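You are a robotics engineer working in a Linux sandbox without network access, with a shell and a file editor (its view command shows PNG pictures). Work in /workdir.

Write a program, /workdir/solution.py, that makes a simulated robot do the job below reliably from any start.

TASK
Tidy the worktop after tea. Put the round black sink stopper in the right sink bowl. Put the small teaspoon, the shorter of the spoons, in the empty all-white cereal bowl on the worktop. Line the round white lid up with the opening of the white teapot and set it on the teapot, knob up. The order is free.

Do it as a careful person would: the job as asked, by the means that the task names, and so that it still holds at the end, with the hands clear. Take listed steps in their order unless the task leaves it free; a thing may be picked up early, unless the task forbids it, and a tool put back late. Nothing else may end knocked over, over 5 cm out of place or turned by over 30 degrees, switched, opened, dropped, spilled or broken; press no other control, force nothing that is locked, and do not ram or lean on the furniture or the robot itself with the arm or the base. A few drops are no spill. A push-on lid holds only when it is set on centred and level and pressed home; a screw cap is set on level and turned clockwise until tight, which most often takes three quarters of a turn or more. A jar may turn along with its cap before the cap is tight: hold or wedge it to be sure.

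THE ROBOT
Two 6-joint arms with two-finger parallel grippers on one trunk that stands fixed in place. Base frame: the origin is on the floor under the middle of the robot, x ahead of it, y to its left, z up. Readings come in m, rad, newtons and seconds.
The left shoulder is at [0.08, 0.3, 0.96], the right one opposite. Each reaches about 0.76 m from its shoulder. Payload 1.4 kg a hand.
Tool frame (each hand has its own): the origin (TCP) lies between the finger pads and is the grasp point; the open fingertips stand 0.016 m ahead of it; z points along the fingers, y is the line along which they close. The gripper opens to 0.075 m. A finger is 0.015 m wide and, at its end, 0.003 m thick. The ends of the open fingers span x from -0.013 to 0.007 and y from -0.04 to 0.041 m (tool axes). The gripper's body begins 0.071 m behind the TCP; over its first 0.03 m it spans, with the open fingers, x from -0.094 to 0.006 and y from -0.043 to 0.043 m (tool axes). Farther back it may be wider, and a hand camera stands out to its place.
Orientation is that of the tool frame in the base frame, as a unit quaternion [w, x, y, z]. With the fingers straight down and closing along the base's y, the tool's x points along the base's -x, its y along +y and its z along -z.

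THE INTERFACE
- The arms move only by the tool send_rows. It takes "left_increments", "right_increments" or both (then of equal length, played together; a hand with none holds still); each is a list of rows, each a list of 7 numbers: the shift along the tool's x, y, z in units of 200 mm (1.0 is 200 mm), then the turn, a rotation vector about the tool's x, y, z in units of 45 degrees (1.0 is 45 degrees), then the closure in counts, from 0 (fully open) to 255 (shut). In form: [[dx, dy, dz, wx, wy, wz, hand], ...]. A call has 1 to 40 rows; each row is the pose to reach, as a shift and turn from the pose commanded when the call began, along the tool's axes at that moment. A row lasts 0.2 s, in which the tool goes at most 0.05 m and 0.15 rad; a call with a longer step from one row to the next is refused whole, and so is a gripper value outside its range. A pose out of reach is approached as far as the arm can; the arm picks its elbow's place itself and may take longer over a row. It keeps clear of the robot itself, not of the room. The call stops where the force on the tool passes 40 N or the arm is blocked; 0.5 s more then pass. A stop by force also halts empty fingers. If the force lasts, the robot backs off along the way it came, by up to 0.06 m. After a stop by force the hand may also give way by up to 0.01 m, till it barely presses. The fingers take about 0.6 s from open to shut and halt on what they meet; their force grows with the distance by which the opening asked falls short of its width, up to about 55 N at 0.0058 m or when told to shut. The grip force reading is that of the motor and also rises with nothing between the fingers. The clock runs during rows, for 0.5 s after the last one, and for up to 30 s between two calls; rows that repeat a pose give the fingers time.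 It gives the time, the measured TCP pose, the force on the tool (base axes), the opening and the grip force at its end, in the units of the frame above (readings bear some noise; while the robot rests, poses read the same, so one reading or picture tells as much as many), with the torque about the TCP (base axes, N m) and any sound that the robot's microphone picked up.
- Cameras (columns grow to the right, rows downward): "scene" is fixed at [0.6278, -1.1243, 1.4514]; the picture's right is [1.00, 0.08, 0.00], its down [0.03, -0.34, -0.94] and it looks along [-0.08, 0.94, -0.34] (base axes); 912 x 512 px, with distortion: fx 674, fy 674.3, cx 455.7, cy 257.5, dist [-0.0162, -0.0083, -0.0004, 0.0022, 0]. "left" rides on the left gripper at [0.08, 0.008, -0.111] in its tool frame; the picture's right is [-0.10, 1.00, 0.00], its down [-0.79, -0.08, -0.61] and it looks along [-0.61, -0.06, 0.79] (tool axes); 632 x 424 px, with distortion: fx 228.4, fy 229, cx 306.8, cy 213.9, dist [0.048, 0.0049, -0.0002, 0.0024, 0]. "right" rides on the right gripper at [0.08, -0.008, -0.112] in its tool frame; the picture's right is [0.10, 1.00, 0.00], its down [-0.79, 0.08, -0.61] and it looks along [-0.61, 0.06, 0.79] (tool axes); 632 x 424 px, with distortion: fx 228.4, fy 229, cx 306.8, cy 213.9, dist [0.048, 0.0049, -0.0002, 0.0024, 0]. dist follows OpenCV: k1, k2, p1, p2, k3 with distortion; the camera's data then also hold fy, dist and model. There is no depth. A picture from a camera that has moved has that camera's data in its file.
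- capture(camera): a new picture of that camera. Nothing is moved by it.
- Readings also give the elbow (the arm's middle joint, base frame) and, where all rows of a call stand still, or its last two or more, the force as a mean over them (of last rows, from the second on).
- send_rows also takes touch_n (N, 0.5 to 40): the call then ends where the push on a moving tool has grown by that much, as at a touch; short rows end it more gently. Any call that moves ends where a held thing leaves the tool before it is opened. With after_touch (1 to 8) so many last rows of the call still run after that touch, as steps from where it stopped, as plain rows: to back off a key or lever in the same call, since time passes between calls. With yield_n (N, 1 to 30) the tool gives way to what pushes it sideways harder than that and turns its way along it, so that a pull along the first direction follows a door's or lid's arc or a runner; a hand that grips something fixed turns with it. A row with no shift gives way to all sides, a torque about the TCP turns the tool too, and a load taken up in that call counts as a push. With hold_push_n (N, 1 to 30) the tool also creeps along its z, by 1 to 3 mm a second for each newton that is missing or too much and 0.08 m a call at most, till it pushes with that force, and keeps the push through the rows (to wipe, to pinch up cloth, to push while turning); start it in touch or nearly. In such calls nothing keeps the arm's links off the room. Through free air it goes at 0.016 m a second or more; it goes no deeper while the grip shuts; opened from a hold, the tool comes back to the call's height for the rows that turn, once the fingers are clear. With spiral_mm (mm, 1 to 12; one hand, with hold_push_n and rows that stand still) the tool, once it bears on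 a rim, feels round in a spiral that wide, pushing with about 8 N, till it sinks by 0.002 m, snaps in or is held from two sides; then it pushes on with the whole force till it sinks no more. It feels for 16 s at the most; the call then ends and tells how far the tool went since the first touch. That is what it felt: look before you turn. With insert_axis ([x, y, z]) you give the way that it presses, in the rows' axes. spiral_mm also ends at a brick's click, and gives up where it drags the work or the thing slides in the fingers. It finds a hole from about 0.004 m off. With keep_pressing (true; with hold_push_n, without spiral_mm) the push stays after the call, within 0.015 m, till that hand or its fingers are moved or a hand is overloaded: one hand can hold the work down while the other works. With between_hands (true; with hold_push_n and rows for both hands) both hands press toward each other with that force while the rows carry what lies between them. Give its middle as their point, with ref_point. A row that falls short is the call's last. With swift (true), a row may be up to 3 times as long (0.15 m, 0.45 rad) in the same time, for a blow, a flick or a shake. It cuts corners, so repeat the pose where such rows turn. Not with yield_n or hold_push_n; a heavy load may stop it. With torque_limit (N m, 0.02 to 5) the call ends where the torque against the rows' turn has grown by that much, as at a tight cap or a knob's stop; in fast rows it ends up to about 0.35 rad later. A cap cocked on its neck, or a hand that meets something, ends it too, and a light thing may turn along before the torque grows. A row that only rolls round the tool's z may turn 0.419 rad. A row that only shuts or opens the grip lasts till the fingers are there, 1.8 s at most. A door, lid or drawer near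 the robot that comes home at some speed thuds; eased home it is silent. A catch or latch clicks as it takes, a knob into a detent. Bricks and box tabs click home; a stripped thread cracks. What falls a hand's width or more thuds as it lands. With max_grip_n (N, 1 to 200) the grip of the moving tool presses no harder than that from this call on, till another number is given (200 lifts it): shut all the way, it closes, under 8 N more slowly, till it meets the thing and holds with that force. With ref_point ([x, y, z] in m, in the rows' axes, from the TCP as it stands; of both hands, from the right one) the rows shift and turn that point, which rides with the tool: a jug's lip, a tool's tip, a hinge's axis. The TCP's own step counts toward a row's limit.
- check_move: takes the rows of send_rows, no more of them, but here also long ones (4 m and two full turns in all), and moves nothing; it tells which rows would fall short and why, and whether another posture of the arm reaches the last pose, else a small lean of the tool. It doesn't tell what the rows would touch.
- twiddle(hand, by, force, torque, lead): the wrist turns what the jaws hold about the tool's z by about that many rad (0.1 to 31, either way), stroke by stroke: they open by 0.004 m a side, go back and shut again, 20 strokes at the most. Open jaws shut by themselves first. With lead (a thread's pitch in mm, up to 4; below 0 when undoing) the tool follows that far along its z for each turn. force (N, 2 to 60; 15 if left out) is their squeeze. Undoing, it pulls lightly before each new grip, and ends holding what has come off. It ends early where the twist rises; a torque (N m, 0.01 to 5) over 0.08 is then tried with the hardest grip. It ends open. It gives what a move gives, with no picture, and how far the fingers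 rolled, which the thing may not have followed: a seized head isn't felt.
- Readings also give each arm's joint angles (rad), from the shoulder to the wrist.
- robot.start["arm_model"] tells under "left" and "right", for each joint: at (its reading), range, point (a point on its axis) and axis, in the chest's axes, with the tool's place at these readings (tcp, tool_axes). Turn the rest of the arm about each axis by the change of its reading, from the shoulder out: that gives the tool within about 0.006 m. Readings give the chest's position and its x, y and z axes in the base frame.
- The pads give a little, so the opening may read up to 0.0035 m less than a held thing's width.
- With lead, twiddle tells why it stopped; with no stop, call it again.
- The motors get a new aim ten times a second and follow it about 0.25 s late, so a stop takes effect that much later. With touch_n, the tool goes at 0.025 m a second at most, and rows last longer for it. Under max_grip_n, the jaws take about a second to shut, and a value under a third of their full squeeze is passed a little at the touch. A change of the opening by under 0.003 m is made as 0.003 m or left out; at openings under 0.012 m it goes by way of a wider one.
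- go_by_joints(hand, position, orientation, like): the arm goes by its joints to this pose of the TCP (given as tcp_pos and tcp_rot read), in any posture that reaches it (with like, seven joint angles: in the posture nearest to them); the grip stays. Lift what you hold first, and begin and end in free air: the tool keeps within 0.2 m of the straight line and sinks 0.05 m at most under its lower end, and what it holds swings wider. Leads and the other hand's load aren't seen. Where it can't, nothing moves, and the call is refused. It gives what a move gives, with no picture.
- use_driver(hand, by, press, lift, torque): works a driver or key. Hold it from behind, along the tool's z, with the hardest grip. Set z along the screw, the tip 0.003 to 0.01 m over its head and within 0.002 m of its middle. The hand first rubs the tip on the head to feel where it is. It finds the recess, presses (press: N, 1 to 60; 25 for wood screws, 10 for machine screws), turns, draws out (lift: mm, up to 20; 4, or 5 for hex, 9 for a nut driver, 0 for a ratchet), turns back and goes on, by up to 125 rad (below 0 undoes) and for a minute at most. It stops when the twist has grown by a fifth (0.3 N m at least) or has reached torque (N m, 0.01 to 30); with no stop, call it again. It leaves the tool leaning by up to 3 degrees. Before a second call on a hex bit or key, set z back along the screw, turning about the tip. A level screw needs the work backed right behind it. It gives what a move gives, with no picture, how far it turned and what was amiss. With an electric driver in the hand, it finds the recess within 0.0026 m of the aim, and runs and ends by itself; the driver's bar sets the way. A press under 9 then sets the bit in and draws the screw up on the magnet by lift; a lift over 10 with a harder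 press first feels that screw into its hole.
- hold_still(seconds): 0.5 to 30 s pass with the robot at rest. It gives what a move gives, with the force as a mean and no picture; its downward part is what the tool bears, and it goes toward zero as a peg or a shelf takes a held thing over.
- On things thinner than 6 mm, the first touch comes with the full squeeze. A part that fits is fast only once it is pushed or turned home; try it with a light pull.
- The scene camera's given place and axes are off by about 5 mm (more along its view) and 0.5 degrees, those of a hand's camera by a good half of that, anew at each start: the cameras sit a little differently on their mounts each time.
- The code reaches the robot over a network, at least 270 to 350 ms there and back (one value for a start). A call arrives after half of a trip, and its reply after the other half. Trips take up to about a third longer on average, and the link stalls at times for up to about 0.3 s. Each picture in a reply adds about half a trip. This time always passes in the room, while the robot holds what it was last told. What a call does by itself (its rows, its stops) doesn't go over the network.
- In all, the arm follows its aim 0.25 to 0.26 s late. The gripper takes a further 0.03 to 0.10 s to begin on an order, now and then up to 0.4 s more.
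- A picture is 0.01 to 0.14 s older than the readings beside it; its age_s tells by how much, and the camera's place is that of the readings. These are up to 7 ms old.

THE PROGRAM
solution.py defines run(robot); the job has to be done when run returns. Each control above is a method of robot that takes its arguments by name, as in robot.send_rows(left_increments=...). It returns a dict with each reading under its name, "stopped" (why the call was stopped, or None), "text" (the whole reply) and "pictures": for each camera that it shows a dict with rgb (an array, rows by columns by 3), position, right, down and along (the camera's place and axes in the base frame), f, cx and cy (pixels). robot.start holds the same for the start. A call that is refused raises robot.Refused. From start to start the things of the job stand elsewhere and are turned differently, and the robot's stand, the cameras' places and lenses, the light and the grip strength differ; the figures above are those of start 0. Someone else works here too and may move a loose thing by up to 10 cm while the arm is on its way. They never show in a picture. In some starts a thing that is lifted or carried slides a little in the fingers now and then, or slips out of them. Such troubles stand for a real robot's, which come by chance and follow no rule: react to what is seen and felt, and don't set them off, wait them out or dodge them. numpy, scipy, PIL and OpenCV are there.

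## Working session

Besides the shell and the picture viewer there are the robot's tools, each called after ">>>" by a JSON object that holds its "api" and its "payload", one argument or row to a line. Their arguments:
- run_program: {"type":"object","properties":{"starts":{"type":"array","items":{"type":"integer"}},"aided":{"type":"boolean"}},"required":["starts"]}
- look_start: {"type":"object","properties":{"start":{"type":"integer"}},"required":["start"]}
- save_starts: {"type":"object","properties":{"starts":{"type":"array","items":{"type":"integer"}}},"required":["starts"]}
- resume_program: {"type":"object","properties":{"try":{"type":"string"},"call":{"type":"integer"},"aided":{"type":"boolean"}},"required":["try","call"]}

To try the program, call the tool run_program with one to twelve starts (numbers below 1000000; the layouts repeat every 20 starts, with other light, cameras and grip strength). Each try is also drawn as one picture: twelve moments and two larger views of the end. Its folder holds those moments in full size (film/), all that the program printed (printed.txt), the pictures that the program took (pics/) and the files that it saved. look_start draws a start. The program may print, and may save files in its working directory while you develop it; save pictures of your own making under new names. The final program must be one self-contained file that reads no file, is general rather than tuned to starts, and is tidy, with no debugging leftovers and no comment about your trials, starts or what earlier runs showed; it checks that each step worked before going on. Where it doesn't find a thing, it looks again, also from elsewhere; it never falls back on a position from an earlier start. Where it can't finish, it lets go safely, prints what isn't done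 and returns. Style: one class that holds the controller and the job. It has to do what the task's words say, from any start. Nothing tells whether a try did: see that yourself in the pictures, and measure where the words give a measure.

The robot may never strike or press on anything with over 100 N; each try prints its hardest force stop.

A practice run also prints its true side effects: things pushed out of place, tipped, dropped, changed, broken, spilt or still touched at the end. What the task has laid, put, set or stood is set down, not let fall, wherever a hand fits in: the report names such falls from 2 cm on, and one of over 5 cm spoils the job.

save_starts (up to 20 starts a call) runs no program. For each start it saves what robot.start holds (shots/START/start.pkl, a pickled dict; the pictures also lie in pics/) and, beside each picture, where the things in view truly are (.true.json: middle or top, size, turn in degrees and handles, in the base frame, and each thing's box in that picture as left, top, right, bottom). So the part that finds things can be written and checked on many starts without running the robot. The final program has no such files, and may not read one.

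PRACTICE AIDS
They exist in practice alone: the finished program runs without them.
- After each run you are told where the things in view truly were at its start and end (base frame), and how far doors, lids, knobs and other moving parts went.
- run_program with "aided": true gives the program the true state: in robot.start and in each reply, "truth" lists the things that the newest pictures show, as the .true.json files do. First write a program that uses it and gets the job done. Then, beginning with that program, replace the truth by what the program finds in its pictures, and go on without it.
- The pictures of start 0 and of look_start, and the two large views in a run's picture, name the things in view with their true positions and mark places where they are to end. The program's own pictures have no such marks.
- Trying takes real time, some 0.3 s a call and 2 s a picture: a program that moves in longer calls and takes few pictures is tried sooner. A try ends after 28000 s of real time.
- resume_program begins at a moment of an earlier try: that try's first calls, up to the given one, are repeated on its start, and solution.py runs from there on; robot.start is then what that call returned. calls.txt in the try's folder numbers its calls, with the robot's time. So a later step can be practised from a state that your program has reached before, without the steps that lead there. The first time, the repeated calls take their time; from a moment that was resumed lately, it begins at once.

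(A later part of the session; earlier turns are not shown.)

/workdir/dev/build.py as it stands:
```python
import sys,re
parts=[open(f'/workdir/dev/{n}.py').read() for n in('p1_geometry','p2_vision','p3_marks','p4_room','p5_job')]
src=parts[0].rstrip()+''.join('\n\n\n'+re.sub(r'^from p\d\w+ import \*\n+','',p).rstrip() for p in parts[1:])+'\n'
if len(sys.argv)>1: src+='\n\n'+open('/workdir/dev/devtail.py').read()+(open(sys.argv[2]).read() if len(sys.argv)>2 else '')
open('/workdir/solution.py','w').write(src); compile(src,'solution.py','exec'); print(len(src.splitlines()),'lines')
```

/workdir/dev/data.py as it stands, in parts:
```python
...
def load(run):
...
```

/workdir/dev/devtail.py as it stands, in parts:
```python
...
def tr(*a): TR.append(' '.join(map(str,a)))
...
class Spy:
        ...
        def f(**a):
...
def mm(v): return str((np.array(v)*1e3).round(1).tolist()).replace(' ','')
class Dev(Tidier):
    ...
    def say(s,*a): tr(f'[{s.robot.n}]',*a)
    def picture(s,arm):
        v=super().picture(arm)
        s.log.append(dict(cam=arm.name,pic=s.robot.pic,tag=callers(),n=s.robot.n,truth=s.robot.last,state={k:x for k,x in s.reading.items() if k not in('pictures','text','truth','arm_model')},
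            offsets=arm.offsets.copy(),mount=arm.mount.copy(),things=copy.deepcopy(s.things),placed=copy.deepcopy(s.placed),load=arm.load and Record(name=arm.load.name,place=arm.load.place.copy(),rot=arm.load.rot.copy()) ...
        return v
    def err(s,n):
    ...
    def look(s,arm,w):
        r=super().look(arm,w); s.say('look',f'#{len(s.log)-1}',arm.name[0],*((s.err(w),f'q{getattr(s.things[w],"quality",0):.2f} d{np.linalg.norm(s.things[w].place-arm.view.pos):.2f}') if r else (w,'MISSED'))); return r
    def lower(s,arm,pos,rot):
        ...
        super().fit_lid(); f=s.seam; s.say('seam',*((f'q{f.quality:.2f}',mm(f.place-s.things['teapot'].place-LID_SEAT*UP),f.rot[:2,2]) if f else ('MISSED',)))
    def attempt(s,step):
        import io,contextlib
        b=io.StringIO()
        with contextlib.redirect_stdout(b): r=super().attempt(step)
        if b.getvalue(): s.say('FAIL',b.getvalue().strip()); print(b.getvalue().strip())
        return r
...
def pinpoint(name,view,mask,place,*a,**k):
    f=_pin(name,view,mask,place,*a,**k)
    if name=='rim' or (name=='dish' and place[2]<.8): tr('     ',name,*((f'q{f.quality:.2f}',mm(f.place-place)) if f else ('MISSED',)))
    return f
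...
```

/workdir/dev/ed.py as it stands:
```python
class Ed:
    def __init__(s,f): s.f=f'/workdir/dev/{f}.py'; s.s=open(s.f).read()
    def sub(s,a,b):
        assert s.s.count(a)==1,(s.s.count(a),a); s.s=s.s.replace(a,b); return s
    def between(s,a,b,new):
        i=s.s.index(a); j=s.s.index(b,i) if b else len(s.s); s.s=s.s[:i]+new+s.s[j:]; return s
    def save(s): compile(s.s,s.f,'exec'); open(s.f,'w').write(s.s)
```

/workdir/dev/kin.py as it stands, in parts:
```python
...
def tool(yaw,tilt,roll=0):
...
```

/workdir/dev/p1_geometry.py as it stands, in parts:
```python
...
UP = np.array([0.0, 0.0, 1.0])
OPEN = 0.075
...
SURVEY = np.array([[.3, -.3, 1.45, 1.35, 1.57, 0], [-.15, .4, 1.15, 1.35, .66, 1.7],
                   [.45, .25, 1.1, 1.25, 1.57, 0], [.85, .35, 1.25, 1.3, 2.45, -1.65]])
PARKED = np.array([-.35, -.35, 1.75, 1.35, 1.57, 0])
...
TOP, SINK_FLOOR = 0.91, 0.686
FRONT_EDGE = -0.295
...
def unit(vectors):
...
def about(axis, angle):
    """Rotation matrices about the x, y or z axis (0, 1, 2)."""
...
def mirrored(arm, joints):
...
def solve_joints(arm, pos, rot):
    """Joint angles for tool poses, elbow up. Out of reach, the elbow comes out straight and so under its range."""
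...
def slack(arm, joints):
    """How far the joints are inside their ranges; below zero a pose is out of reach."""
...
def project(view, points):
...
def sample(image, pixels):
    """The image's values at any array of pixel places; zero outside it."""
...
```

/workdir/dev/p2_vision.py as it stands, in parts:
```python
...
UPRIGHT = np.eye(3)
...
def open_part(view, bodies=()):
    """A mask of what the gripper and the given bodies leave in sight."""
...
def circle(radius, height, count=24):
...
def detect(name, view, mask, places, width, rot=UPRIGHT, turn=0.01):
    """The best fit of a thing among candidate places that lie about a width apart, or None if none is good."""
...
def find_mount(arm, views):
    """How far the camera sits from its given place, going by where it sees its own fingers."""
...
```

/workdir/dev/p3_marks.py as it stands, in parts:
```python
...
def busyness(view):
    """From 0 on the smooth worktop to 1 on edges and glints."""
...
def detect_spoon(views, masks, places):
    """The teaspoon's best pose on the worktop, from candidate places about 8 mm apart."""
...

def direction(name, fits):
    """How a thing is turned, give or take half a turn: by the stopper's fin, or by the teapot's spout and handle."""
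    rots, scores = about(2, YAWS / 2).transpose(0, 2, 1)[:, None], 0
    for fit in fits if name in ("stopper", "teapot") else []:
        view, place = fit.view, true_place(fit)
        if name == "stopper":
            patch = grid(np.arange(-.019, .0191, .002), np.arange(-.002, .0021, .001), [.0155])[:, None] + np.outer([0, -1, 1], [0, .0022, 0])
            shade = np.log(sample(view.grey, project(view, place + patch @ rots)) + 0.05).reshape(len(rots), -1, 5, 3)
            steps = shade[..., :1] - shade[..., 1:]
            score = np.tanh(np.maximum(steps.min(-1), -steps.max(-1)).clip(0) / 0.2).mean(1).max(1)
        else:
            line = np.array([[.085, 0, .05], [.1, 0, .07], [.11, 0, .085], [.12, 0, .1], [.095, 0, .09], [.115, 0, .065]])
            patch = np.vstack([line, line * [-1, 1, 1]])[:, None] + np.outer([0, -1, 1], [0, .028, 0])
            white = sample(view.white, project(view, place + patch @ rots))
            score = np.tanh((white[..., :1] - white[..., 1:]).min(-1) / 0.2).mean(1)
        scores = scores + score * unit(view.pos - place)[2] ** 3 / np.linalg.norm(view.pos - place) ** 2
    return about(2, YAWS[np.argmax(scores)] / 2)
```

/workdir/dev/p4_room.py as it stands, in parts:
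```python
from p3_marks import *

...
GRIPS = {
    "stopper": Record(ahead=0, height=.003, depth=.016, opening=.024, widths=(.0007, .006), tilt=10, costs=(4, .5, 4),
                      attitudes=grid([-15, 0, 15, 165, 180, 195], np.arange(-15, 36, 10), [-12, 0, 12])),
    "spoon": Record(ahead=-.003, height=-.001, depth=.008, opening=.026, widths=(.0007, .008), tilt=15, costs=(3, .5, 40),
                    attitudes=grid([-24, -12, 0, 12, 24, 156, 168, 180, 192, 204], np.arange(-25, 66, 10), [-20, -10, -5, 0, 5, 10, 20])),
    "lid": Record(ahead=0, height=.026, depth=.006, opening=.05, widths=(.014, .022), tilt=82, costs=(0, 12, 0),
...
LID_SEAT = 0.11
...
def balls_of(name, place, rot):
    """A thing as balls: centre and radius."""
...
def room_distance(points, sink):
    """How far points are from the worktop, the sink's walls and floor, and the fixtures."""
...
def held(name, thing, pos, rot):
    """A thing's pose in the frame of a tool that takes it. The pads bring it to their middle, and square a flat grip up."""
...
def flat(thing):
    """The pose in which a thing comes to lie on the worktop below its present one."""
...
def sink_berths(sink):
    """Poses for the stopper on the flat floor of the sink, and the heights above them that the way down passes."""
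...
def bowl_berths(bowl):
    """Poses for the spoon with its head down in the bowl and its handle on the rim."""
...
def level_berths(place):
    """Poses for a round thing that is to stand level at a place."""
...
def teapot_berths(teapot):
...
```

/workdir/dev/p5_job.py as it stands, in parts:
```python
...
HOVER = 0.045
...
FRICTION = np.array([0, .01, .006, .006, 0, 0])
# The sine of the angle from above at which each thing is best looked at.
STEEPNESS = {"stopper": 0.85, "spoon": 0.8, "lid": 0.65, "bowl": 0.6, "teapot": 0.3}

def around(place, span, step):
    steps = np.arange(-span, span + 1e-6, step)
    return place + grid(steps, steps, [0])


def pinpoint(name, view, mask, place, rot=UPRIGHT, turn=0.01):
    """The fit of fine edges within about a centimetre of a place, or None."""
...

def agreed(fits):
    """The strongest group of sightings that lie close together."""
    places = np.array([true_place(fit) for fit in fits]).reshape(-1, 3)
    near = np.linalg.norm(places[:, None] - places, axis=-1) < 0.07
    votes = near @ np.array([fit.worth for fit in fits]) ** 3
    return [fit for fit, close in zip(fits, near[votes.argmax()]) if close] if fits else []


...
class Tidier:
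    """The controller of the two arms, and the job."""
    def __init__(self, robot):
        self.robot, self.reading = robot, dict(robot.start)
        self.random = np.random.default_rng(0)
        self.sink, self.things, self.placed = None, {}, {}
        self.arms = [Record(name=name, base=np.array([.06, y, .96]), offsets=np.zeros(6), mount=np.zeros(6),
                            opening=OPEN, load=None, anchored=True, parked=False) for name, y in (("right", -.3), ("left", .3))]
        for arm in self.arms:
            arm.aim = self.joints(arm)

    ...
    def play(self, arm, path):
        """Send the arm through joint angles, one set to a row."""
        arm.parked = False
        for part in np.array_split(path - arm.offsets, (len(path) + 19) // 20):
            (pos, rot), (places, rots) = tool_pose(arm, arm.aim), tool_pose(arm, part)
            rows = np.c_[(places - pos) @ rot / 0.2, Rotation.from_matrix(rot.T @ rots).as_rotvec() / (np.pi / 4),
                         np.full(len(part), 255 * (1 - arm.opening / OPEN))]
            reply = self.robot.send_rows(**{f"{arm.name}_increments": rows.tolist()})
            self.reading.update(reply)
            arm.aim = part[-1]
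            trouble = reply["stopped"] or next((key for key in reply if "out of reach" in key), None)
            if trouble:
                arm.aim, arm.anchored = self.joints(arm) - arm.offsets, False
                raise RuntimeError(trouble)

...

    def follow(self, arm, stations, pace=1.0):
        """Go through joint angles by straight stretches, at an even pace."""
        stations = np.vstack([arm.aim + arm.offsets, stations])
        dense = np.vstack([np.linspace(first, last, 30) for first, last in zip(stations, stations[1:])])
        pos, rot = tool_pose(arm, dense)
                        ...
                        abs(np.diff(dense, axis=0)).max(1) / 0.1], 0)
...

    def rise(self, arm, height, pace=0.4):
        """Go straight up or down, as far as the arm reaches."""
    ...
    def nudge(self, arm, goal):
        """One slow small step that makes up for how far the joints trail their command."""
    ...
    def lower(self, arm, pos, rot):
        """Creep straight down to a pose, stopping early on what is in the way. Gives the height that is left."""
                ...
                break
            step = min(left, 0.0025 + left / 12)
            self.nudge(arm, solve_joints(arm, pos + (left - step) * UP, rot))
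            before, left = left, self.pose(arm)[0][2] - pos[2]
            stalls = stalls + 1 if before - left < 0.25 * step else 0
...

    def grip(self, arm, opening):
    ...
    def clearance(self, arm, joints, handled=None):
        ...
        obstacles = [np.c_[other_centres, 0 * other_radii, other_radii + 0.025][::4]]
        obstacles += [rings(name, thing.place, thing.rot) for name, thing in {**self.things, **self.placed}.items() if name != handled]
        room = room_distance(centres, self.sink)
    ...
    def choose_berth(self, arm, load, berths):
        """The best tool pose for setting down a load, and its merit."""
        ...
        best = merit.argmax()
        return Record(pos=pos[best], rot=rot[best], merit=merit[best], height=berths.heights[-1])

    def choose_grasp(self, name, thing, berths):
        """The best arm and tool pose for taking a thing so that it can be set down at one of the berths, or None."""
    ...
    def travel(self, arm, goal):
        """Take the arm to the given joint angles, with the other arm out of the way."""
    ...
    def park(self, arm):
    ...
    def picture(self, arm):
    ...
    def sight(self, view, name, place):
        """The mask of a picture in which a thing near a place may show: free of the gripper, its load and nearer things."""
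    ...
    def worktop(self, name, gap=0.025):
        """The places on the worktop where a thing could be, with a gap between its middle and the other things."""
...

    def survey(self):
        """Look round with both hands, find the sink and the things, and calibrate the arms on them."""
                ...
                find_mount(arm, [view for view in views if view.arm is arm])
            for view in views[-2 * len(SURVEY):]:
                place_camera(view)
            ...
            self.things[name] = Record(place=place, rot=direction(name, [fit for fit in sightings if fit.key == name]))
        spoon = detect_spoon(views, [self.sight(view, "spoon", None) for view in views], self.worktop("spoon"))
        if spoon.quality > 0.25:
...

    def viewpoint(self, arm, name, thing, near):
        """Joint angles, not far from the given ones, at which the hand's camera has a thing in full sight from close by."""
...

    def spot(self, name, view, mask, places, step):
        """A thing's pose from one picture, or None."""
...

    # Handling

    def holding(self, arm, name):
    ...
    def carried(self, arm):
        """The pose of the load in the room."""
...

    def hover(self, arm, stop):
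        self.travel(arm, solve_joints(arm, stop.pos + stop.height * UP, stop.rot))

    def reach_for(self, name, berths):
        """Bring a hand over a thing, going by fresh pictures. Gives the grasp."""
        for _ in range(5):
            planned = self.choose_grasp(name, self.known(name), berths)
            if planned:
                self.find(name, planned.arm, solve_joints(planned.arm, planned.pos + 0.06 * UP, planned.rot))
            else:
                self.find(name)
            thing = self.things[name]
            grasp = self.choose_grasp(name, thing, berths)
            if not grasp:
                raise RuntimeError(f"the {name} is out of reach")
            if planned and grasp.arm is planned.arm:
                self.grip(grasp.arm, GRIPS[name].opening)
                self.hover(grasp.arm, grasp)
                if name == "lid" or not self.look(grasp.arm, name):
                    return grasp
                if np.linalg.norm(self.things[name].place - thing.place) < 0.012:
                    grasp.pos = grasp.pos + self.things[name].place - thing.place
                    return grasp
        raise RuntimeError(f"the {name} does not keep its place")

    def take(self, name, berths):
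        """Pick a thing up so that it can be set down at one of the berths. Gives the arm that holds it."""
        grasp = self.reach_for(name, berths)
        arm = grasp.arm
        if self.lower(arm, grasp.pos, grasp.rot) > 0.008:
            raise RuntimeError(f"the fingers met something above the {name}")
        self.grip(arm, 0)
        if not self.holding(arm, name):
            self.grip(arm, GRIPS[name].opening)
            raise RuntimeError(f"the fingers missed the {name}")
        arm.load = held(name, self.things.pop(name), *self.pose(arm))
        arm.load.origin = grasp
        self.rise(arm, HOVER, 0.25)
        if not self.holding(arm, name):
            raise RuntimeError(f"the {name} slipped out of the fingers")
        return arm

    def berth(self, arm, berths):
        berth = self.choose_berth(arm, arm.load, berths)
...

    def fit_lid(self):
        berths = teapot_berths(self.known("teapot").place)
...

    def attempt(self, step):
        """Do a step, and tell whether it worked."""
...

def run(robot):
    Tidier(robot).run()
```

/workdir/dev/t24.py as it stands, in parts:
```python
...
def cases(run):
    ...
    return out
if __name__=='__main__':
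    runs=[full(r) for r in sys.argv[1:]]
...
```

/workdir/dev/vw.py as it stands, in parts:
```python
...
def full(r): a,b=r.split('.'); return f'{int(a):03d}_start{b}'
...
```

```bash
cd /workdir/dev; cp p5_job.py p5_old.py; python - <<'E'
from ed import Ed
Ed('p3_marks').sub('def direction(name, fits):','''def filled(view, bowl):
    """Whether a picture shows something lying on the bowl's smooth floor."""
    disc = bowl + np.vstack([circle(radius, .008, int(2500 * radius)) for radius in np.arange(.003, .018, .002)])
    at_rim = disc + (view.pos - disc) * 0.06 / (view.pos[2] - disc[:, 2:])
    pixels = project(view, disc[np.linalg.norm((at_rim - bowl)[:, :2], axis=1) < 0.066])
    return len(pixels) > len(disc) / 2 and sample(busyness(view) * open_part(view), pixels).mean() > 0.22


def direction(name, fits):''').save()
e=Ed('p5_job')
e.between('# The sine of the angle','def around','''# For each thing, the sine of the angle from above at which it is best looked at, and the least quality of a true fit from there.
STEEPNESS = {"stopper": 0.85, "spoon": 0.8, "lid": 0.65, "bowl": 0.82, "teapot": 0.3}
QUALITY = {"stopper": 0.5, "spoon": 0.38, "lid": 0.6, "bowl": 0.6, "teapot": 0.42}


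''')
e.sub('''def agreed(fits):''','''def plain(view, places):
    """Which places a camera sees steeply enough, and from near enough, to tell where a thing stands."""
    ray = view.pos - places
    return (np.linalg.norm(ray, axis=-1) < 0.38) & (unit(ray)[..., 2] > 0.4)


def agreed(fits):''')
e.sub("self.sink, self.things, self.placed = None, {}, {}","self.sink, self.lid_berth = None, None\n        self.things, self.released = {}, {}")
e.sub("opening=OPEN, load=None, anchored=True, parked=False)","opening=OPEN, load=None, parked=False)")
e.sub('{**self.things, **self.placed}','{**self.things, **self.released}')
e.between('''            trouble = reply["stopped"]''','    def follow','''            if reply["stopped"] or any("out of reach" in key for key in reply):
                self.anchor(arm)
                if reply["stopped"] or abs(arm.aim + arm.offsets - path[-1]).max() > 0.08:
                    raise RuntimeError(reply["stopped"] or "a pose is out of reach")
                return

    def anchor(self, arm):
        """After a move that ended early, make the commanded pose known again by commanding it outright."""
        pose = {"position": self.reading[f"{arm.name}_tcp_pos"], "orientation": self.reading[f"{arm.name}_tcp_rot"]}
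        arm.aim = self.joints(arm) - arm.offsets
        self.reading.update(self.robot.go_by_joints(hand=arm.name, like=self.reading[f"{arm.name}_joint angles"], **pose))

''')
e.sub('''            self.nudge(arm, solve_joints(arm, pos + (left - step) * UP, rot))
''','''            goal = solve_joints(arm, pos + (left - step) * UP, rot)
            if slack(arm, goal) < -0.07:
                break
            self.nudge(arm, goal)
''')
e.sub("return Record(pos=pos[best], rot=rot[best], merit=merit[best], height=berths.heights[-1])","return Record(arm=arm, pos=pos[best], rot=rot[best], merit=merit[best], height=berths.heights[-1])")
e.sub('''    def survey(self):''','''    def look_round(self, swing):
        """Pictures of the worktop from both hands, with their lookouts swung a little to one side."""
        views = []
        for arm in self.arms:
            move = self.follow if self.sink is None else self.travel
            for joints in SURVEY + swing * np.array([1, 0, 0, 1, 1, 1]):
                move(arm, mirrored(arm, joints))
                views.append(self.picture(arm))
            move(arm, mirrored(arm, PARKED))
            arm.parked = True
        return views

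    def locate(self, name, views):
        """Note a thing's pose where several pictures agree on it."""
        masks, places = [self.sight(view, name, None) for view in views], self.worktop(name)
        if name == "spoon":
            spoon = detect_spoon(views, masks, places)
            if spoon.quality > 0.25:
                self.things[name] = spoon
            return
        fits = agreed([fit for view, mask in zip(views, masks) if (fit := detect(name, view, mask, places, 0.008))])
        if len(fits) > 1:
            x, y, _ = np.median([fit.place for fit in fits], 0)
            self.things[name] = Record(place=np.array([x, y, TOP]), rot=direction(name, fits))

    def survey(self):''')
e.between('''            for arm in self.arms:
                for joints in SURVEY + swing''','''            for view in views[-2''','''            views += self.look_round(swing)
            for arm in self.arms:
                find_mount(arm, [view for view in views if view.arm is arm])
''')
e.between('''        spoon = detect_spoon(views, [self.sight(view, "spoon"''','    def viewpoint','''        self.locate("spoon", views)

''')
e.between('    def spot(self','    # Handling','''    def spot(self, name, view, places, step):
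        """A thing's pose among the given places, going by one picture; or None."""
        mask = self.sight(view, name, places.mean(0))
        if name == "spoon":
            spoon = detect_spoon([view], [mask], places)
            return spoon if spoon.quality > QUALITY[name] else None
        fit = detect(name, view, mask, places, step)
        if name == "stopper":
            dish = pinpoint("dish", view, mask, np.r_[fit.place[:2], TOP] if fit else places.mean(0))
            fit = dish if dish and dish.quality > 0.55 else fit
        if fit and fit.quality > QUALITY[name] and abs(fit.place[2] - TOP) < 0.015:
            ray = unit(fit.place - view.pos)
            return Record(place=fit.place + 0.5 * ray * ray[2] * (TOP - fit.place[2]), rot=direction(name, [fit]), quality=fit.quality)

    def look(self, arm, wanted):
        """Take a picture, place the wanted thing anew and note any other that has moved. Tells whether the wanted one shows."""
        view, seen = self.picture(arm), False
        for name, thing in list(self.things.items()):
            pixels = project(view, balls_of(name, thing.place, thing.rot)[:, :3])
            if name != wanted and not (plain(view, thing.place) and sample(self.sight(view, name, thing.place), pixels).mean() > 0.9):
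                continue
            found = self.spot(name, view, around(thing.place, 0.02, 0.005), 0.005)
            if not found:
                places = self.worktop(name)
                places = places[plain(view, places) & (np.linalg.norm(places - thing.place, axis=1) < 0.14)]
                found = self.spot(name, view, places, 0.007) if len(places) else None
            if found and (name == wanted or np.linalg.norm(found.place - thing.place) > 0.02):
                if name == "teapot" and unit(view.pos - found.place)[2] < 0.8:
                    found.rot = thing.rot
                self.things[name] = found
                seen = seen or name == wanted
        return seen

    def known(self, name):
        """A thing's pose, after looking round for it if need be."""
        for _ in range(2):
            if name not in self.things:
                self.locate(name, self.look_round(self.random.uniform(-0.1, 0.1)))
        if name not in self.things:
            raise RuntimeError(f"the {name} was not found")
        return self.things[name]

    def find(self, name, arm=None, near=None):
        """Look at a thing from close by until it shows where it is expected. After two misses, look round for it."""
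        misses = 0
        for _ in range(7):
            thing = self.known(name)
            looker = arm or self.arms[int(thing.place[1] > 0)]
            start = mirrored(looker, self.random.choice(SURVEY)) if near is None or misses else near
            self.travel(looker, self.viewpoint(looker, name, thing, start))
            if not self.look(looker, name):
                misses += 1
                if misses % 2 == 0:
                    del self.things[name]
            elif np.linalg.norm(self.things[name].place - thing.place) < 0.02:
                return
        raise RuntimeError(f"the {name} does not show clearly")

    def unmoved(self, arm, name):
        """Take another look at a thing. Tells whether it keeps its pose, as far as the picture shows."""
        before = self.things[name]
        self.look(arm, name)
        agreement = self.things[name].rot[:, 0] @ before.rot[:, 0]
        return np.linalg.norm(self.things[name].place - before.place) < 0.012 and (agreement if name == "spoon" else abs(agreement)) > 0.96

''')
e.between('    def reach_for(self',None,'''    def reach_for(self, name, berths):
        """Bring a hand over a thing, going by fresh pictures. Gives the grasp."""
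        for _ in range(5):
            planned = self.choose_grasp(name, self.known(name), berths)
            if not planned:
                self.find(name)
            elif self.things[name].place[2] < TOP + LID_SEAT / 2:
                self.find(name, planned.arm, solve_joints(planned.arm, planned.pos + 0.06 * UP, planned.rot))
            thing = self.things[name]
            grasp = self.choose_grasp(name, thing, berths)
            if not grasp:
                raise RuntimeError(f"the {name} is out of reach")
            if planned and grasp.arm is planned.arm:
                self.grip(grasp.arm, GRIPS[name].opening)
                self.hover(grasp)
                if name == "lid" or self.unmoved(grasp.arm, name):
                    grasp.pos = grasp.pos + self.things[name].place - thing.place
                    return grasp
                self.grip(grasp.arm, OPEN)
        raise RuntimeError(f"the {name} does not keep its place")

    def take(self, name, berths):
        """Pick a thing up so that it can be set down at one of the berths. Gives the arm that holds it."""
        grasp = self.reach_for(name, berths)
        arm = grasp.arm
        if self.lower(arm, grasp.pos, grasp.rot) > 0.008:
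            raise RuntimeError(f"the fingers met something above the {name}")
        self.grip(arm, 0)
        if not self.holding(arm, name):
            self.grip(arm, GRIPS[name].opening)
            raise RuntimeError(f"the fingers missed the {name}")
        arm.load = held(name, self.things.pop(name), *self.pose(arm))
        arm.load.origin = grasp
        self.rise(arm, HOVER, 0.25)
        if not self.holding(arm, name):
            raise RuntimeError(f"the {name} slipped out of the fingers")
        return arm

    def berth(self, arm, berths):
        berth = self.choose_berth(arm, arm.load, berths)
        if berth.merit == -np.inf:
            raise RuntimeError(f"the place for the {arm.load.name} is out of reach")
        return berth

    def aim_at(self, arm, name, berths_of):
        """With the load in hand, look at the thing that is to take it. Gives the berth."""
        berth = self.berth(arm, berths_of(self.known(name).place))
        self.find(name, arm, solve_joints(arm, berth.pos + (berth.height + 0.03) * UP, berth.rot))
        return self.berth(arm, berths_of(self.things[name].place))

    def let_go(self, arm, height):
        """Open the fingers, note where the load was left, and draw the hand straight up."""
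        name = arm.load.name
        self.released[name], arm.load = self.carried(arm), None
        self.grip(arm, GRIPS[name].opening)
        self.rise(arm, height)
        self.grip(arm, OPEN)

    def put(self, berth, beyond):
        """Lower the load until it is borne, going at most so far beyond its berth, and let go of it."""
        self.hover(berth)
        self.lower(berth.arm, berth.pos - beyond * UP, berth.rot)
        self.let_go(berth.arm, berth.height)

    def take_back(self, name):
        """Count a thing that has left the fingers as lying on the worktop again."""
        self.things[name] = flat(self.released.pop(name))

    def recover(self):
        """After a mishap: note where a load was lost, draw the hand up, and put back what it still holds."""
        for arm in self.arms:
            if arm.load and not self.holding(arm, arm.load.name):
                self.released[arm.load.name], arm.load = self.carried(arm), None
                self.grip(arm, 0.02)
            if arm.opening < OPEN:
                if self.pose(arm)[0][2] < TOP + 0.2:
                    self.rise(arm, HOVER)
                if arm.load:
                    self.put(arm.load.origin, 0.006)
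                self.grip(arm, OPEN)

    def confirm(self, arm, name, thing, shows):
        """Whether some picture of a thing passes a test, looking from other places if the first one doesn't."""
        for start in (self.joints(arm), *mirrored(arm, SURVEY[::2])):
            self.travel(arm, self.viewpoint(arm, name, thing, start))
            if shows(self.picture(arm)):
                return True
        return False

    # The job

    def bring_stopper(self):
        berths = sink_berths(self.sink)
        self.put(self.berth(self.take("stopper", berths), berths), 0.03)

    def check_stopper(self):
        x, y, z = self.released["stopper"].place
        stopper = Record(place=np.array([x, y, min(z, SINK_FLOOR + 0.025)]), rot=UPRIGHT)
        if room_distance(np.array([x, y, TOP]), self.sink) < 0.001 or not self.confirm(
                self.arms[1], "stopper", stopper, lambda view: pinpoint("dish", view, open_part(view), stopper.place, turn=0.03)):
            self.take_back("stopper")
            raise RuntimeError("the stopper does not show in the sink")

    def bring_spoon(self):
        arm = self.take("spoon", bowl_berths(self.known("bowl").place))
        for _ in range(4):
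            berth = self.aim_at(arm, "bowl", bowl_berths)
            self.hover(berth)
            if self.unmoved(arm, "bowl"):
                return self.put(berth, 0.002)
        raise RuntimeError("the bowl does not keep its place")

    def check_spoon(self):
        def shows(view):
            fit = self.spot("bowl", view, around(bowl.place, 0.02, 0.005), 0.005)
            return fit and filled(view, fit.place)

        bowl, arm = self.known("bowl"), self.arms[0]
        if np.linalg.norm((self.released["spoon"].place - bowl.place)[:2]) < 0.12:
            self.find("bowl", arm, self.joints(arm))
            bowl = self.things["bowl"]
            if filled(arm.view, bowl.place) or self.confirm(arm, "bowl", bowl, shows):
                return
        self.take_back("spoon")
        raise RuntimeError("the spoon does not show in the bowl")

    def bring_lid_nearer(self, berths):
        """Set the lid down by the front edge, where the hand can take it as flat as the reach to the teapot needs."""
        places = self.worktop("lid", 0.08)
        places = places[abs(places[:, 0] - self.sink[0] - FRONT_EDGE - 0.055) < 0.004][::4]
        for place in sorted(places, key=lambda place: np.linalg.norm(place - self.things["lid"].place)):
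            if self.choose_grasp("lid", Record(place=place, rot=UPRIGHT), berths):
                self.put(self.berth(self.take("lid", level_berths(place)), level_berths(place)), 0.008)
                return self.take_back("lid")
        raise RuntimeError("the teapot is out of reach")

    def measure_lid(self, arm, view):
        """Note how the lid sits in the fingers, going by its underside."""
        lid = self.carried(arm)
        fit = pinpoint("underside", view, open_part(view), lid.place, lid.rot, 0.1)
        if fit:
            arm.load.place, arm.load.rot = (fit.place - view.tcp) @ view.tool, view.tool.T @ fit.rot
        return fit

    def peep(self, berth, extra=0.0):
        """A picture from a little behind a berth on the teapot, with the camera just above the rim."""
        for back in (0.05, 0.07, 0.09):
            joints = solve_joints(berth.arm, berth.pos + (0.055 + extra) * UP - back * berth.rot[:, 2], berth.rot @ about(1, 0.15))
            if slack(berth.arm, joints) > 0:
                break
        self.travel(berth.arm, joints)
        return self.picture(berth.arm)

    def line_up(self, arm):
        """Measure the teapot's rim and the lid in one picture, and hold the lid over the opening. Gives the berth."""
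        for extra in (0, 0.015, 0.03):
            berth = self.berth(arm, teapot_berths(self.things["teapot"].place))
            view, teapot = self.peep(berth, extra), self.things["teapot"]
            self.measure_lid(arm, view)
            rim = pinpoint("rim", view, self.sight(view, "teapot", view.pos), teapot.place)
            if rim and rim.quality > 0.5:
                break
            self.aim_at(arm, "teapot", teapot_berths)
        else:
            raise RuntimeError("the teapot's opening does not show")
        teapot.place, berths = rim.place, teapot_berths(rim.place)
        berths.cost = 10 * np.linalg.norm(berths.rot @ arm.load.rot.T - berth.rot, axis=(1, 2))
        self.lid_berth = berth = self.berth(arm, berths)
        self.hover(berth)
        self.measure_lid(arm, self.picture(arm))
        berth.pos = berths.place[0] - berth.rot @ arm.load.place
        return berth

    def bring_lid(self):
        berths = teapot_berths(self.known("teapot").place)
        if not self.choose_grasp("lid", self.known("lid"), berths):
            self.bring_lid_nearer(berths)
        arm = self.take("lid", berths)
        self.aim_at(arm, "teapot", teapot_berths)
        for allowance in (0.003, 0.004, 0.005, 0.005):
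            berth = self.line_up(arm)
            stop = self.lower(arm, berth.pos - 0.01 * UP, berth.rot) - 0.01
            if -0.007 < stop < allowance:
                return self.let_go(arm, berth.height)
            self.rise(arm, berth.height - stop)
        raise RuntimeError("the lid does not go into the teapot's opening")

    def check_lid(self):
        seat = self.known("teapot").place + LID_SEAT * UP
        if self.lid_berth and np.linalg.norm((self.released["lid"].place - seat)[:2]) < 0.06:
            for extra in (0, -0.01, 0.015):
                view = self.peep(self.lid_berth, extra)
                seam = pinpoint("seam", view, open_part(view), seat, turn=0.1)
                if seam and seam.quality > 0.6:
                    if np.linalg.norm(seam.place - seat) < 0.005 and seam.rot[2, 2] > np.cos(0.06):
                        return
                    self.things["lid"] = Record(place=seam.place, rot=seam.rot)
                    del self.released["lid"]
                    raise RuntimeError("the lid sits askew on the teapot")
        self.take_back("lid")
        raise RuntimeError("the lid does not show on the teapot")

    def attempt(self, *steps):
        """Do steps in turn, and tell whether they worked."""
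        try:
            for step in steps:
                step()
        except (RuntimeError, self.robot.Refused) as trouble:
            print(f"Trouble: {trouble}.")
            return False
        return True

    def tidy(self, name, bring, check):
        """Bring a thing to its place and see that it is there, trying again after a mishap. Tells whether it is there."""
        for _ in range(6):
            if self.attempt(self.recover, lambda: name in self.released or bring(), check):
                return True
        return False

    def run(self):
        jobs = {"the stopper is not in the sink": ("stopper", self.bring_stopper, self.check_stopper),
                "the teaspoon is not in the bowl": ("spoon", self.bring_spoon, self.check_spoon),
                "the lid is not on the teapot": ("lid", self.bring_lid, self.check_lid)}
        left = list(jobs)
        if self.attempt(self.survey):
            left = [fault for fault, job in jobs.items() if not self.tidy(*job)]
            self.attempt(self.recover)
            for arm in self.arms:
                self.attempt(lambda: self.park(arm))
        print(f"Not done: {'; '.join(left)}." if left else "Done.")


def run(robot):
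    Tidier(robot).run()
''')
e.sub('''    def hover(self, arm, stop):
        self.travel(arm, solve_joints(arm, stop.pos + stop.height * UP, stop.rot))''','''    def hover(self, stop):
        """Take an arm to just above a grasp or a berth."""
        self.travel(stop.arm, solve_joints(stop.arm, stop.pos + stop.height * UP, stop.rot))''')
e.save()
s=open('devtail.py').read()
s=s.replace('s.placed','s.released')
i=s.index('    def fit_lid'); j=s.index('    def attempt')
s=s[:i]+'''    def locate(s,n,views):
        super().locate(n,views)
        if len(s.log)>8: s.say('locate',s.err(n) if n in s.things else n+' NONE')
'''+s[j:]
s=s.replace('def attempt(s,step):','def attempt(s,*step):').replace('super().attempt(step)','super().attempt(*step)')
s=s.replace("""if name=='rim' or (name=='dish' and place[2]<.8): tr('     ',name,*((f'q{f.quality:.2f}',mm(f.place-place)) if f else ('MISSED',)))""","""if name in('rim','seam') or (name=='dish' and place[2]<.8): tr('     ',name,*((f'q{f.quality:.2f}',mm(f.place-place),f'tilt{np.degrees(np.arccos(f.rot[2,2])):.1f}') if f else ('MISSED',)))""")
s=s.replace("def run(robot):","_fill=filled\ndef filled(v,b):\n    r=_fill(v,b); tr('      filled',r,f's{unit(v.pos-b)[2]:.2f}'); return r\ndef run(robot):")
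s=s.replace("r=super().look(arm,w); s.say(","old=dict(s.things); r=super().look(arm,w)\n        for n in s.things:\n            if n!=w and s.things[n] is not old[n]: s.say('OTHER',s.err(n),f'q{s.things[n].quality:.2f}')\n        s.say(")
open('devtail.py','w').write(s)
E
cat > t31.py <<'E'
# look() on logged pictures with right and displaced priors
from t24 import *
def work(run):
    out=[]; rng=np.random.default_rng(0)
    for i,e,v,J in cases(run):
        true=dict(J.things); J.picture=lambda a:v
        for n,th in true.items():
            if not(plain(v,th.place) or np.linalg.norm(th.place-v.pos)<.2): continue
            vis=sample(J.sight(v,n,th.place),project(v,balls_of(n,th.place,th.rot)[:,:3])).mean()
            for k in range(3):
                J.things=dict(true); W=J.worktop(n,.05); W=W[(np.linalg.norm(W-th.place,axis=1)<.1)&(np.linalg.norm(W-th.place,axis=1)>.025)]
                if k: J.things[n]=Record(place=rng.choice(W),rot=th.rot)
                old=dict(J.things); r=J.look(None,n)
                bad=[(m,round(np.linalg.norm(J.things[m].place-true[m].place),3)) for m in true if m!=n and J.things[m] is not old[m]]
                out.append((run,i,n,k,round(vis,2),r,round(np.linalg.norm(J.things[n].place-th.place),3),round(getattr(J.things[n],'quality',0),2),bad))
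    return out
if __name__=='__main__':
    with Pool(2) as p: R=sum(p.map(work,[full(r) for r in sys.argv[1:]],1),[])
    for n in('stopper','spoon','lid','bowl','teapot'):
        for k in(0,1):
            A=[r for r in R if r[2]==n and (r[3]>0)==k and r[4]>.85]; print(n,'moved' if k else 'still',len(A),'ok',sum(r[5] and r[6]<.015 for r in A),'miss',[(r[0][1:].replace('_start','.'),r[1]) for r in A if not r[5]][:8])
    for r in R:
        if (r[5] and r[6]>=.015) or r[8]: print(*r)
E
export OMP_NUM_THREADS=1 OPENBLAS_NUM_THREADS=1; python t31.py 15.0 15.1 15.12 15.6 16.6 16.13 16.17 16.19 | head -70
```

```text
stopper still 20 ok 20 miss []
stopper moved 40 ok 40 miss []
spoon still 16 ok 16 miss []
spoon moved 32 ok 25 miss [('16.13', 13)]
lid still 16 ok 13 miss [('15.0', 8), ('15.0', 9), ('15.0', 10)]
lid moved 32 ok 26 miss [('15.0', 8), ('15.0', 8), ('15.0', 9), ('15.0', 9), ('15.0', 10), ('15.0', 10)]
bowl still 21 ok 21 miss []
bowl moved 42 ok 42 miss []
teapot still 12 ok 11 miss [('15.12', 24)]
teapot moved 24 ok 22 miss [('15.12', 24), ('15.12', 24)]
015_start0 14 spoon 1 1.0 True 0.021 0.46 []
015_start1 13 spoon 1 1.0 True 0.02 0.43 []
015_start1 13 spoon 2 1.0 True 0.043 0.41 []
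015_start1 14 spoon 2 1.0 True 0.059 0.54 []
015_start1 26 teapot 0 0.27 True 0.066 0.47 []
015_start1 26 teapot 1 0.27 True 0.066 0.47 []
015_start1 26 teapot 2 0.27 True 0.066 0.47 []
015_start12 22 teapot 0 0.27 True 0.087 0.5 []
015_start12 22 teapot 1 0.27 True 0.059 0.5 []
015_start12 29 teapot 0 0.46 True 0.066 0.59 []
015_start12 29 teapot 2 0.46 True 0.066 0.59 []
015_start6 12 bowl 0 0.58 True 0.034 0.62 []
015_start6 12 bowl 1 0.58 True 0.034 0.62 []
015_start6 12 bowl 2 0.58 True 0.034 0.62 []
015_start6 13 bowl 1 0.59 True 0.032 0.63 []
016_start13 13 spoon 2 1.0 True 0.041 0.39 []
016_start13 36 teapot 0 0.42 True 0.083 0.55 []
016_start13 36 teapot 2 0.42 True 0.083 0.5 []
016_start17 13 spoon 2 1.0 True 0.015 0.54 []
016_start17 15 teapot 1 0.42 True 0.037 0.49 []
016_start17 17 teapot 2 0.81 True 0.052 0.42 []
```

```bash
cd /workdir/dev; python - <<'E'
from ed import Ed
Ed('p5_job').sub('''            if not found:
                places = self.worktop(name)
                places = places[plain(view, places) & (np.linalg.norm(places - thing.place, axis=1) < 0.14)]
                found = self.spot(name, view, places, 0.007) if len(places) else None
''','''            if not found or found.quality < 0.75:
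                places = self.worktop(name)
                places = places[plain(view, places) & (np.linalg.norm(places - thing.place, axis=1) < 0.14)]
                rival = self.spot(name, view, places, 0.007) if len(places) else None
                found = rival if rival and (not found or rival.quality > found.quality + 0.03) else found
''').save()
E
export OMP_NUM_THREADS=1 OPENBLAS_NUM_THREADS=1; python t31.py 15.0 15.1 16.13 16.17 | grep -v "teapot . 0.[2-4]"; python build.py dev
```

```text
stopper still 8 ok 8 miss []
stopper moved 16 ok 16 miss []
spoon still 8 ok 8 miss []
spoon moved 16 ok 14 miss [('16.13', 13)]
lid still 12 ok 9 miss [('15.0', 8), ('15.0', 9), ('15.0', 10)]
lid moved 24 ok 18 miss [('15.0', 8), ('15.0', 8), ('15.0', 9), ('15.0', 9), ('15.0', 10), ('15.0', 10)]
bowl still 13 ok 13 miss []
bowl moved 26 ok 26 miss []
teapot still 6 ok 6 miss []
teapot moved 12 ok 12 miss []
016_start13 13 spoon 2 1.0 True 0.041 0.39 []
1333 lines
```

>>> {"api": "run_program", "payload": {
  "starts": [2,4,5,7],
  "aided": true
}}

```text
start 2: the program ran to its end; ended at 319 s after 144 calls; force stops 0; side effects: none; picture: runs/017_start2/film.png
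truly, at the start (base frame, m): sink stopper middle [0.432, 0.053, 0.918], turned -115.0 degrees; teaspoon middle [0.53, -0.291, 0.917], turned 86.0 degrees; cereal bowl middle [0.7, -0.28, 0.944], turned -90.0 degrees; teapot lid middle [0.424, -0.09, 0.93], turned 57.0 degrees; teapot middle [0.709, -0.091, 0.969], turned -177.0 degrees; dishwasher program dial middle [0.39, -0.321, 0.777], turned to 0.0 degrees (shut 0.0, open 240.0); dishwasher power button middle [0.399, -0.263, 0.771], slid to -0.0 (shut 0.0, open 0.002); dishwasher start button middle [0.399, -0.599, 0.771], slid to -0.0 (shut 0.0, open 0.002); dirty mug middle [0.53, -0.618, 0.957], turned -90.0 degrees; left sink cupboard door middle [0.411, 0.473, 0.495], turned to 0.0 degrees (shut 0.0, open 88.0); dishwasher door middle [0.436, -0.361, 0.467], turned to -0.0 degrees (shut 0.0, open 88.0); right sink cupboard door middle [0.411, 0.119, 0.495], turned to 0.0 degrees (shut 0.0, open 100.0)
truly, at the end (base frame, m): sink stopper middle [0.605, 0.134, 0.694], turned -165.0 degrees; right sink bowl top [0.675, 0.177, 0.686], turned -90.0 degrees; teaspoon middle [0.727, -0.275, 0.957], turned 177.0 degrees; cereal bowl middle [0.7, -0.28, 0.944], turned -90.0 degrees; teapot lid middle [0.707, -0.092, 1.039], turned 85.0 degrees; teapot middle [0.709, -0.091, 0.969], turned -176.0 degrees; dishwasher program dial middle [0.39, -0.321, 0.777], turned to 0.0 degrees (shut 0.0, open 240.0); dishwasher power button middle [0.399, -0.263, 0.771], slid to -0.0 (shut 0.0, open 0.002); dirty mug middle [0.53, -0.618, 0.957], turned -90.0 degrees; dishwasher start button middle [0.399, -0.599, 0.771], slid to -0.0 (shut 0.0, open 0.002)
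truly, parts that move: dishwasher program dial turns from 0 (shut) to 240 (open) degrees: 0 at the start, 0 to 0 on the way, 0 at the end; dishwasher power button slides from 0 (shut) to 2 (open) mm: -0 at the start, -0 to -0 on the way, -0 at the end; dishwasher start button slides from 0 (shut) to 2 (open) mm: -0 at the start, -0 to -0 on the way, -0 at the end; left sink cupboard door turns from 0 (shut) to 88 (open) degrees: 0 at the start, 0 to 0 on the way, 0 at the end; dishwasher door turns from 0 (shut) to 88 (open) degrees: -0 at the start, -0 to -0 on the way, -0 at the end; right sink cupboard door turns from 0 (shut) to 100 (open) degrees: 0 at the start, 0 to 0 on the way, 0 at the end; tap spout turns from -50 (shut) to 50 (open) degrees: 50 at the start, 50 to 50 on the way, 50 at the end; tap lever turns from 0 (shut) to 30 (open) degrees: 0 at the start, 0 to 0 on the way, 0 at the end
Done.

start 4: the program ran to its end; ended at 407 s after 196 calls; force stops 0; side effects: none; picture: runs/017_start4/film.png
truly, at the start (base frame, m): sink stopper middle [0.444, 0.302, 0.918], turned 108.0 degrees; teaspoon middle [0.432, -0.146, 0.917], turned 127.0 degrees; cereal bowl middle [0.614, -0.223, 0.944], turned -94.0 degrees; teapot lid middle [0.451, 0.028, 0.93], turned -98.0 degrees; teapot middle [0.696, -0.01, 0.969], turned 0.0 degrees; dishwasher program dial middle [0.39, -0.221, 0.777], turned to 0.0 degrees (shut 0.0, open 240.0); dishwasher power button middle [0.399, -0.163, 0.771], slid to -0.0 (shut 0.0, open 0.002); dishwasher start button middle [0.399, -0.499, 0.771], slid to -0.0 (shut 0.0, open 0.002); dirty mug middle [0.53, -0.518, 0.957], turned -90.0 degrees; right sink cupboard door middle [0.411, 0.219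, 0.495], turned to 0.0 degrees (shut 0.0, open 100.0); dirty mug middle [0.51, -0.668, 0.957], turned -90.0 degrees; dishwasher door middle [0.436, -0.261, 0.467], turned to -0.0 degrees (shut 0.0, open 88.0)
truly, at the end (base frame, m): sink stopper middle [0.588, 0.316, 0.694], turned 165.0 degrees; right sink bowl top [0.675, 0.277, 0.686], turned -90.0 degrees; teaspoon middle [0.649, -0.229, 0.959], turned 165.0 degrees; cereal bowl middle [0.614, -0.223, 0.944], turned -94.0 degrees; teapot lid middle [0.704, -0.01, 1.039], turned -54.0 degrees; teapot middle [0.698, -0.011, 0.969], turned 2.0 degrees; dirty mug middle [0.53, -0.518, 0.957], turned -90.0 degrees; dishwasher program dial middle [0.39, -0.221, 0.777], turned to 0.0 degrees (shut 0.0, open 240.0); dishwasher start button middle [0.399, -0.499, 0.771], slid to -0.0 (shut 0.0, open 0.002); dishwasher power button middle [0.399, -0.163, 0.771], slid to -0.0 (shut 0.0, open 0.002); dirty mug middle [0.51, -0.668, 0.957], turned -90.0 degrees
truly, parts that move: dishwasher program dial turns from 0 (shut) to 240 (open) degrees: 0 at the start, 0 to 0 on the way, 0 at the end; dishwasher power button slides from 0 (shut) to 2 (open) mm: -0 at the start, -0 to -0 on the way, -0 at the end; dishwasher start button slides from 0 (shut) to 2 (open) mm: -0 at the start, -0 to -0 on the way, -0 at the end; right sink cupboard door turns from 0 (shut) to 100 (open) degrees: 0 at the start, 0 to 0 on the way, 0 at the end; dishwasher door turns from 0 (shut) to 88 (open) degrees: -0 at the start, -0 to -0 on the way, -0 at the end; tap spout turns from -50 (shut) to 50 (open) degrees: 50 at the start, 50 to 50 on the way, 50 at the end; tap lever turns from 0 (shut) to 30 (open) degrees: 0 at the start,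 0 to 0 on the way, 0 at the end; tap heat knob turns from 0 (shut) to 60 (open) degrees: 0 at the start, 0 to 0 on the way, 0 at the end
Trouble: stopped in row 9 (right hand): the held thing left the tool; the commanded pose is now the measured one.
Trouble: the lid does not show on the teapot.
Trouble: the lid is out of reach.
Done.

start 5: the program ran to its end; ended at 313 s after 142 calls; force stops 0; side effects: none; picture: runs/017_start5/film.png
truly, at the start (base frame, m): sink stopper middle [0.437, 0.317, 0.918], turned 91.0 degrees; teaspoon middle [0.448, -0.159, 0.917], turned -9.0 degrees; cereal bowl middle [0.622, -0.221, 0.944], turned -100.0 degrees; teapot lid middle [0.416, -0.055, 0.93], turned 91.0 degrees; teapot middle [0.696, -0.01, 0.969], turned 0.0 degrees; dishwasher program dial middle [0.39, -0.221, 0.777], turned to 0.0 degrees (shut 0.0, open 240.0); dishwasher power button middle [0.399, -0.163, 0.771], slid to -0.0 (shut 0.0, open 0.002); dishwasher start button middle [0.399, -0.499, 0.771], slid to -0.0 (shut 0.0, open 0.002); dirty mug middle [0.53, -0.518, 0.957], turned -90.0 degrees; left sink cupboard door middle [0.411, 0.573, 0.495], turned to 0.0 degrees (shut 0.0, open 88.0); dirty mug middle [0.51, -0.668, 0.957], turned -90.0 degrees; dirty fork middle [0.672, -0.49, 0.921], turned -86.0 degrees; dishwasher door middle [0.436, -0.261, 0.467], turned to -0.0 degrees (shut 0.0, open 88.0)
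truly, at the end (base frame, m): sink stopper middle [0.589, 0.234, 0.694], turned 15.0 degrees; teaspoon middle [0.594, -0.213, 0.957], turned -18.0 degrees; cereal bowl middle [0.622, -0.221, 0.944], turned -100.0 degrees; teapot lid middle [0.703, -0.007, 1.039], turned 108.0 degrees; teapot middle [0.698, -0.009, 0.969], turned -2.0 degrees; dirty mug middle [0.53, -0.518, 0.957], turned -90.0 degrees; dishwasher program dial middle [0.39, -0.221, 0.777], turned to 0.0 degrees (shut 0.0, open 240.0); dishwasher start button middle [0.399, -0.499, 0.771], slid to -0.0 (shut 0.0, open 0.002); dishwasher power button middle [0.399, -0.163, 0.771], slid to -0.0 (shut 0.0, open 0.002); dirty mug middle [0.51, -0.668, 0.957], turned -90.0 degrees
truly, parts that move: dishwasher program dial turns from 0 (shut) to 240 (open) degrees: 0 at the start, 0 to 0 on the way, 0 at the end; dishwasher power button slides from 0 (shut) to 2 (open) mm: -0 at the start, -0 to -0 on the way, -0 at the end; dishwasher start button slides from 0 (shut) to 2 (open) mm: -0 at the start, -0 to -0 on the way, -0 at the end; left sink cupboard door turns from 0 (shut) to 88 (open) degrees: 0 at the start, 0 to 0 on the way, 0 at the end; dishwasher door turns from 0 (shut) to 88 (open) degrees: -0 at the start, -0 to -0 on the way, -0 at the end; tap spout turns from -50 (shut) to 50 (open) degrees: 50 at the start, 50 to 50 on the way, 50 at the end; tap lever turns from 0 (shut) to 30 (open) degrees: 0 at the start, 0 to 0 on the way, 0 at the end; right sink cupboard door turns from 0 (shut) to 100 (open) degrees: 0 at the start, 0 to 0 on the way, 0 at the end
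Done.

start 7: the program ran to its end; ended at 313 s after 146 calls; force stops 0; side effects: none; picture: runs/017_start7/film.png
truly, at the start (base frame, m): sink stopper middle [0.428, 0.187, 0.918], turned -79.0 degrees; right sink bowl top [0.675, 0.277, 0.686], turned -90.0 degrees; teaspoon middle [0.487, -0.265, 0.917], turned -145.0 degrees; cereal bowl middle [0.657, -0.191, 0.944], turned 5.0 degrees; teapot lid middle [0.429, -0.001, 0.93], turned 54.0 degrees; teapot middle [0.688, 0.022, 0.969], turned 9.0 degrees; dishwasher program dial middle [0.39, -0.221, 0.777], turned to 0.0 degrees (shut 0.0, open 240.0); dishwasher power button middle [0.399, -0.163, 0.771], slid to -0.0 (shut 0.0, open 0.002); dishwasher start button middle [0.399, -0.499, 0.771], slid to -0.0 (shut 0.0, open 0.002); dirty mug middle [0.53, -0.518, 0.957], turned -90.0 degrees; dirty mug middle [0.51, -0.668, 0.957], turned -90.0 degrees; right sink cupboard door middle [0.411, 0.219, 0.495], turned to 0.0 degrees (shut 0.0, open 100.0); dirty fork middle [0.672, -0.49, 0.921], turned -86.0 degrees; dishwasher door middle [0.436, -0.261, 0.467], turned to -0.0 degrees (shut 0.0, open 88.0)
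truly, at the end (base frame, m): sink stopper middle [0.59, 0.316, 0.694], turned -15.0 degrees; right sink bowl top [0.675, 0.277, 0.686], turned -90.0 degrees; cereal bowl middle [0.657, -0.191, 0.944], turned 5.0 degrees; teapot lid middle [0.696, 0.024, 1.039], turned 90.0 degrees; teapot middle [0.691, 0.022, 0.969], turned 12.0 degrees; dirty mug middle [0.53, -0.518, 0.957], turned -90.0 degrees; dishwasher program dial middle [0.39, -0.221, 0.777], turned to 0.0 degrees (shut 0.0, open 240.0); dishwasher start button middle [0.399, -0.499, 0.771], slid to -0.0 (shut 0.0, open 0.002); dishwasher power button middle [0.399, -0.163, 0.771], slid to -0.0 (shut 0.0, open 0.002); dirty mug middle [0.51, -0.668, 0.957], turned -90.0 degrees
truly, parts that move: dishwasher program dial turns from 0 (shut) to 240 (open) degrees: 0 at the start, 0 to 0 on the way, 0 at the end; dishwasher power button slides from 0 (shut) to 2 (open) mm: -0 at the start, -0 to -0 on the way, -0 at the end; dishwasher start button slides from 0 (shut) to 2 (open) mm: -0 at the start, -0 to -0 on the way, -0 at the end; right sink cupboard door turns from 0 (shut) to 100 (open) degrees: 0 at the start, 0 to 0 on the way, 0 at the end; dishwasher door turns from 0 (shut) to 88 (open) degrees: -0 at the start, -0 to -0 on the way, -0 at the end; tap spout turns from -50 (shut) to 50 (open) degrees: 50 at the start, 50 to 50 on the way, 50 at the end; soap pump slides from 0 (shut) to 14 (open) mm: -0 at the start, -0 to -0 on the way, -0 at the end; soap pump collar turns from 0 (shut) to 70 (open) degrees: 0 at the start, 0 to 0 on the way, 0 at the end
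Done.
```

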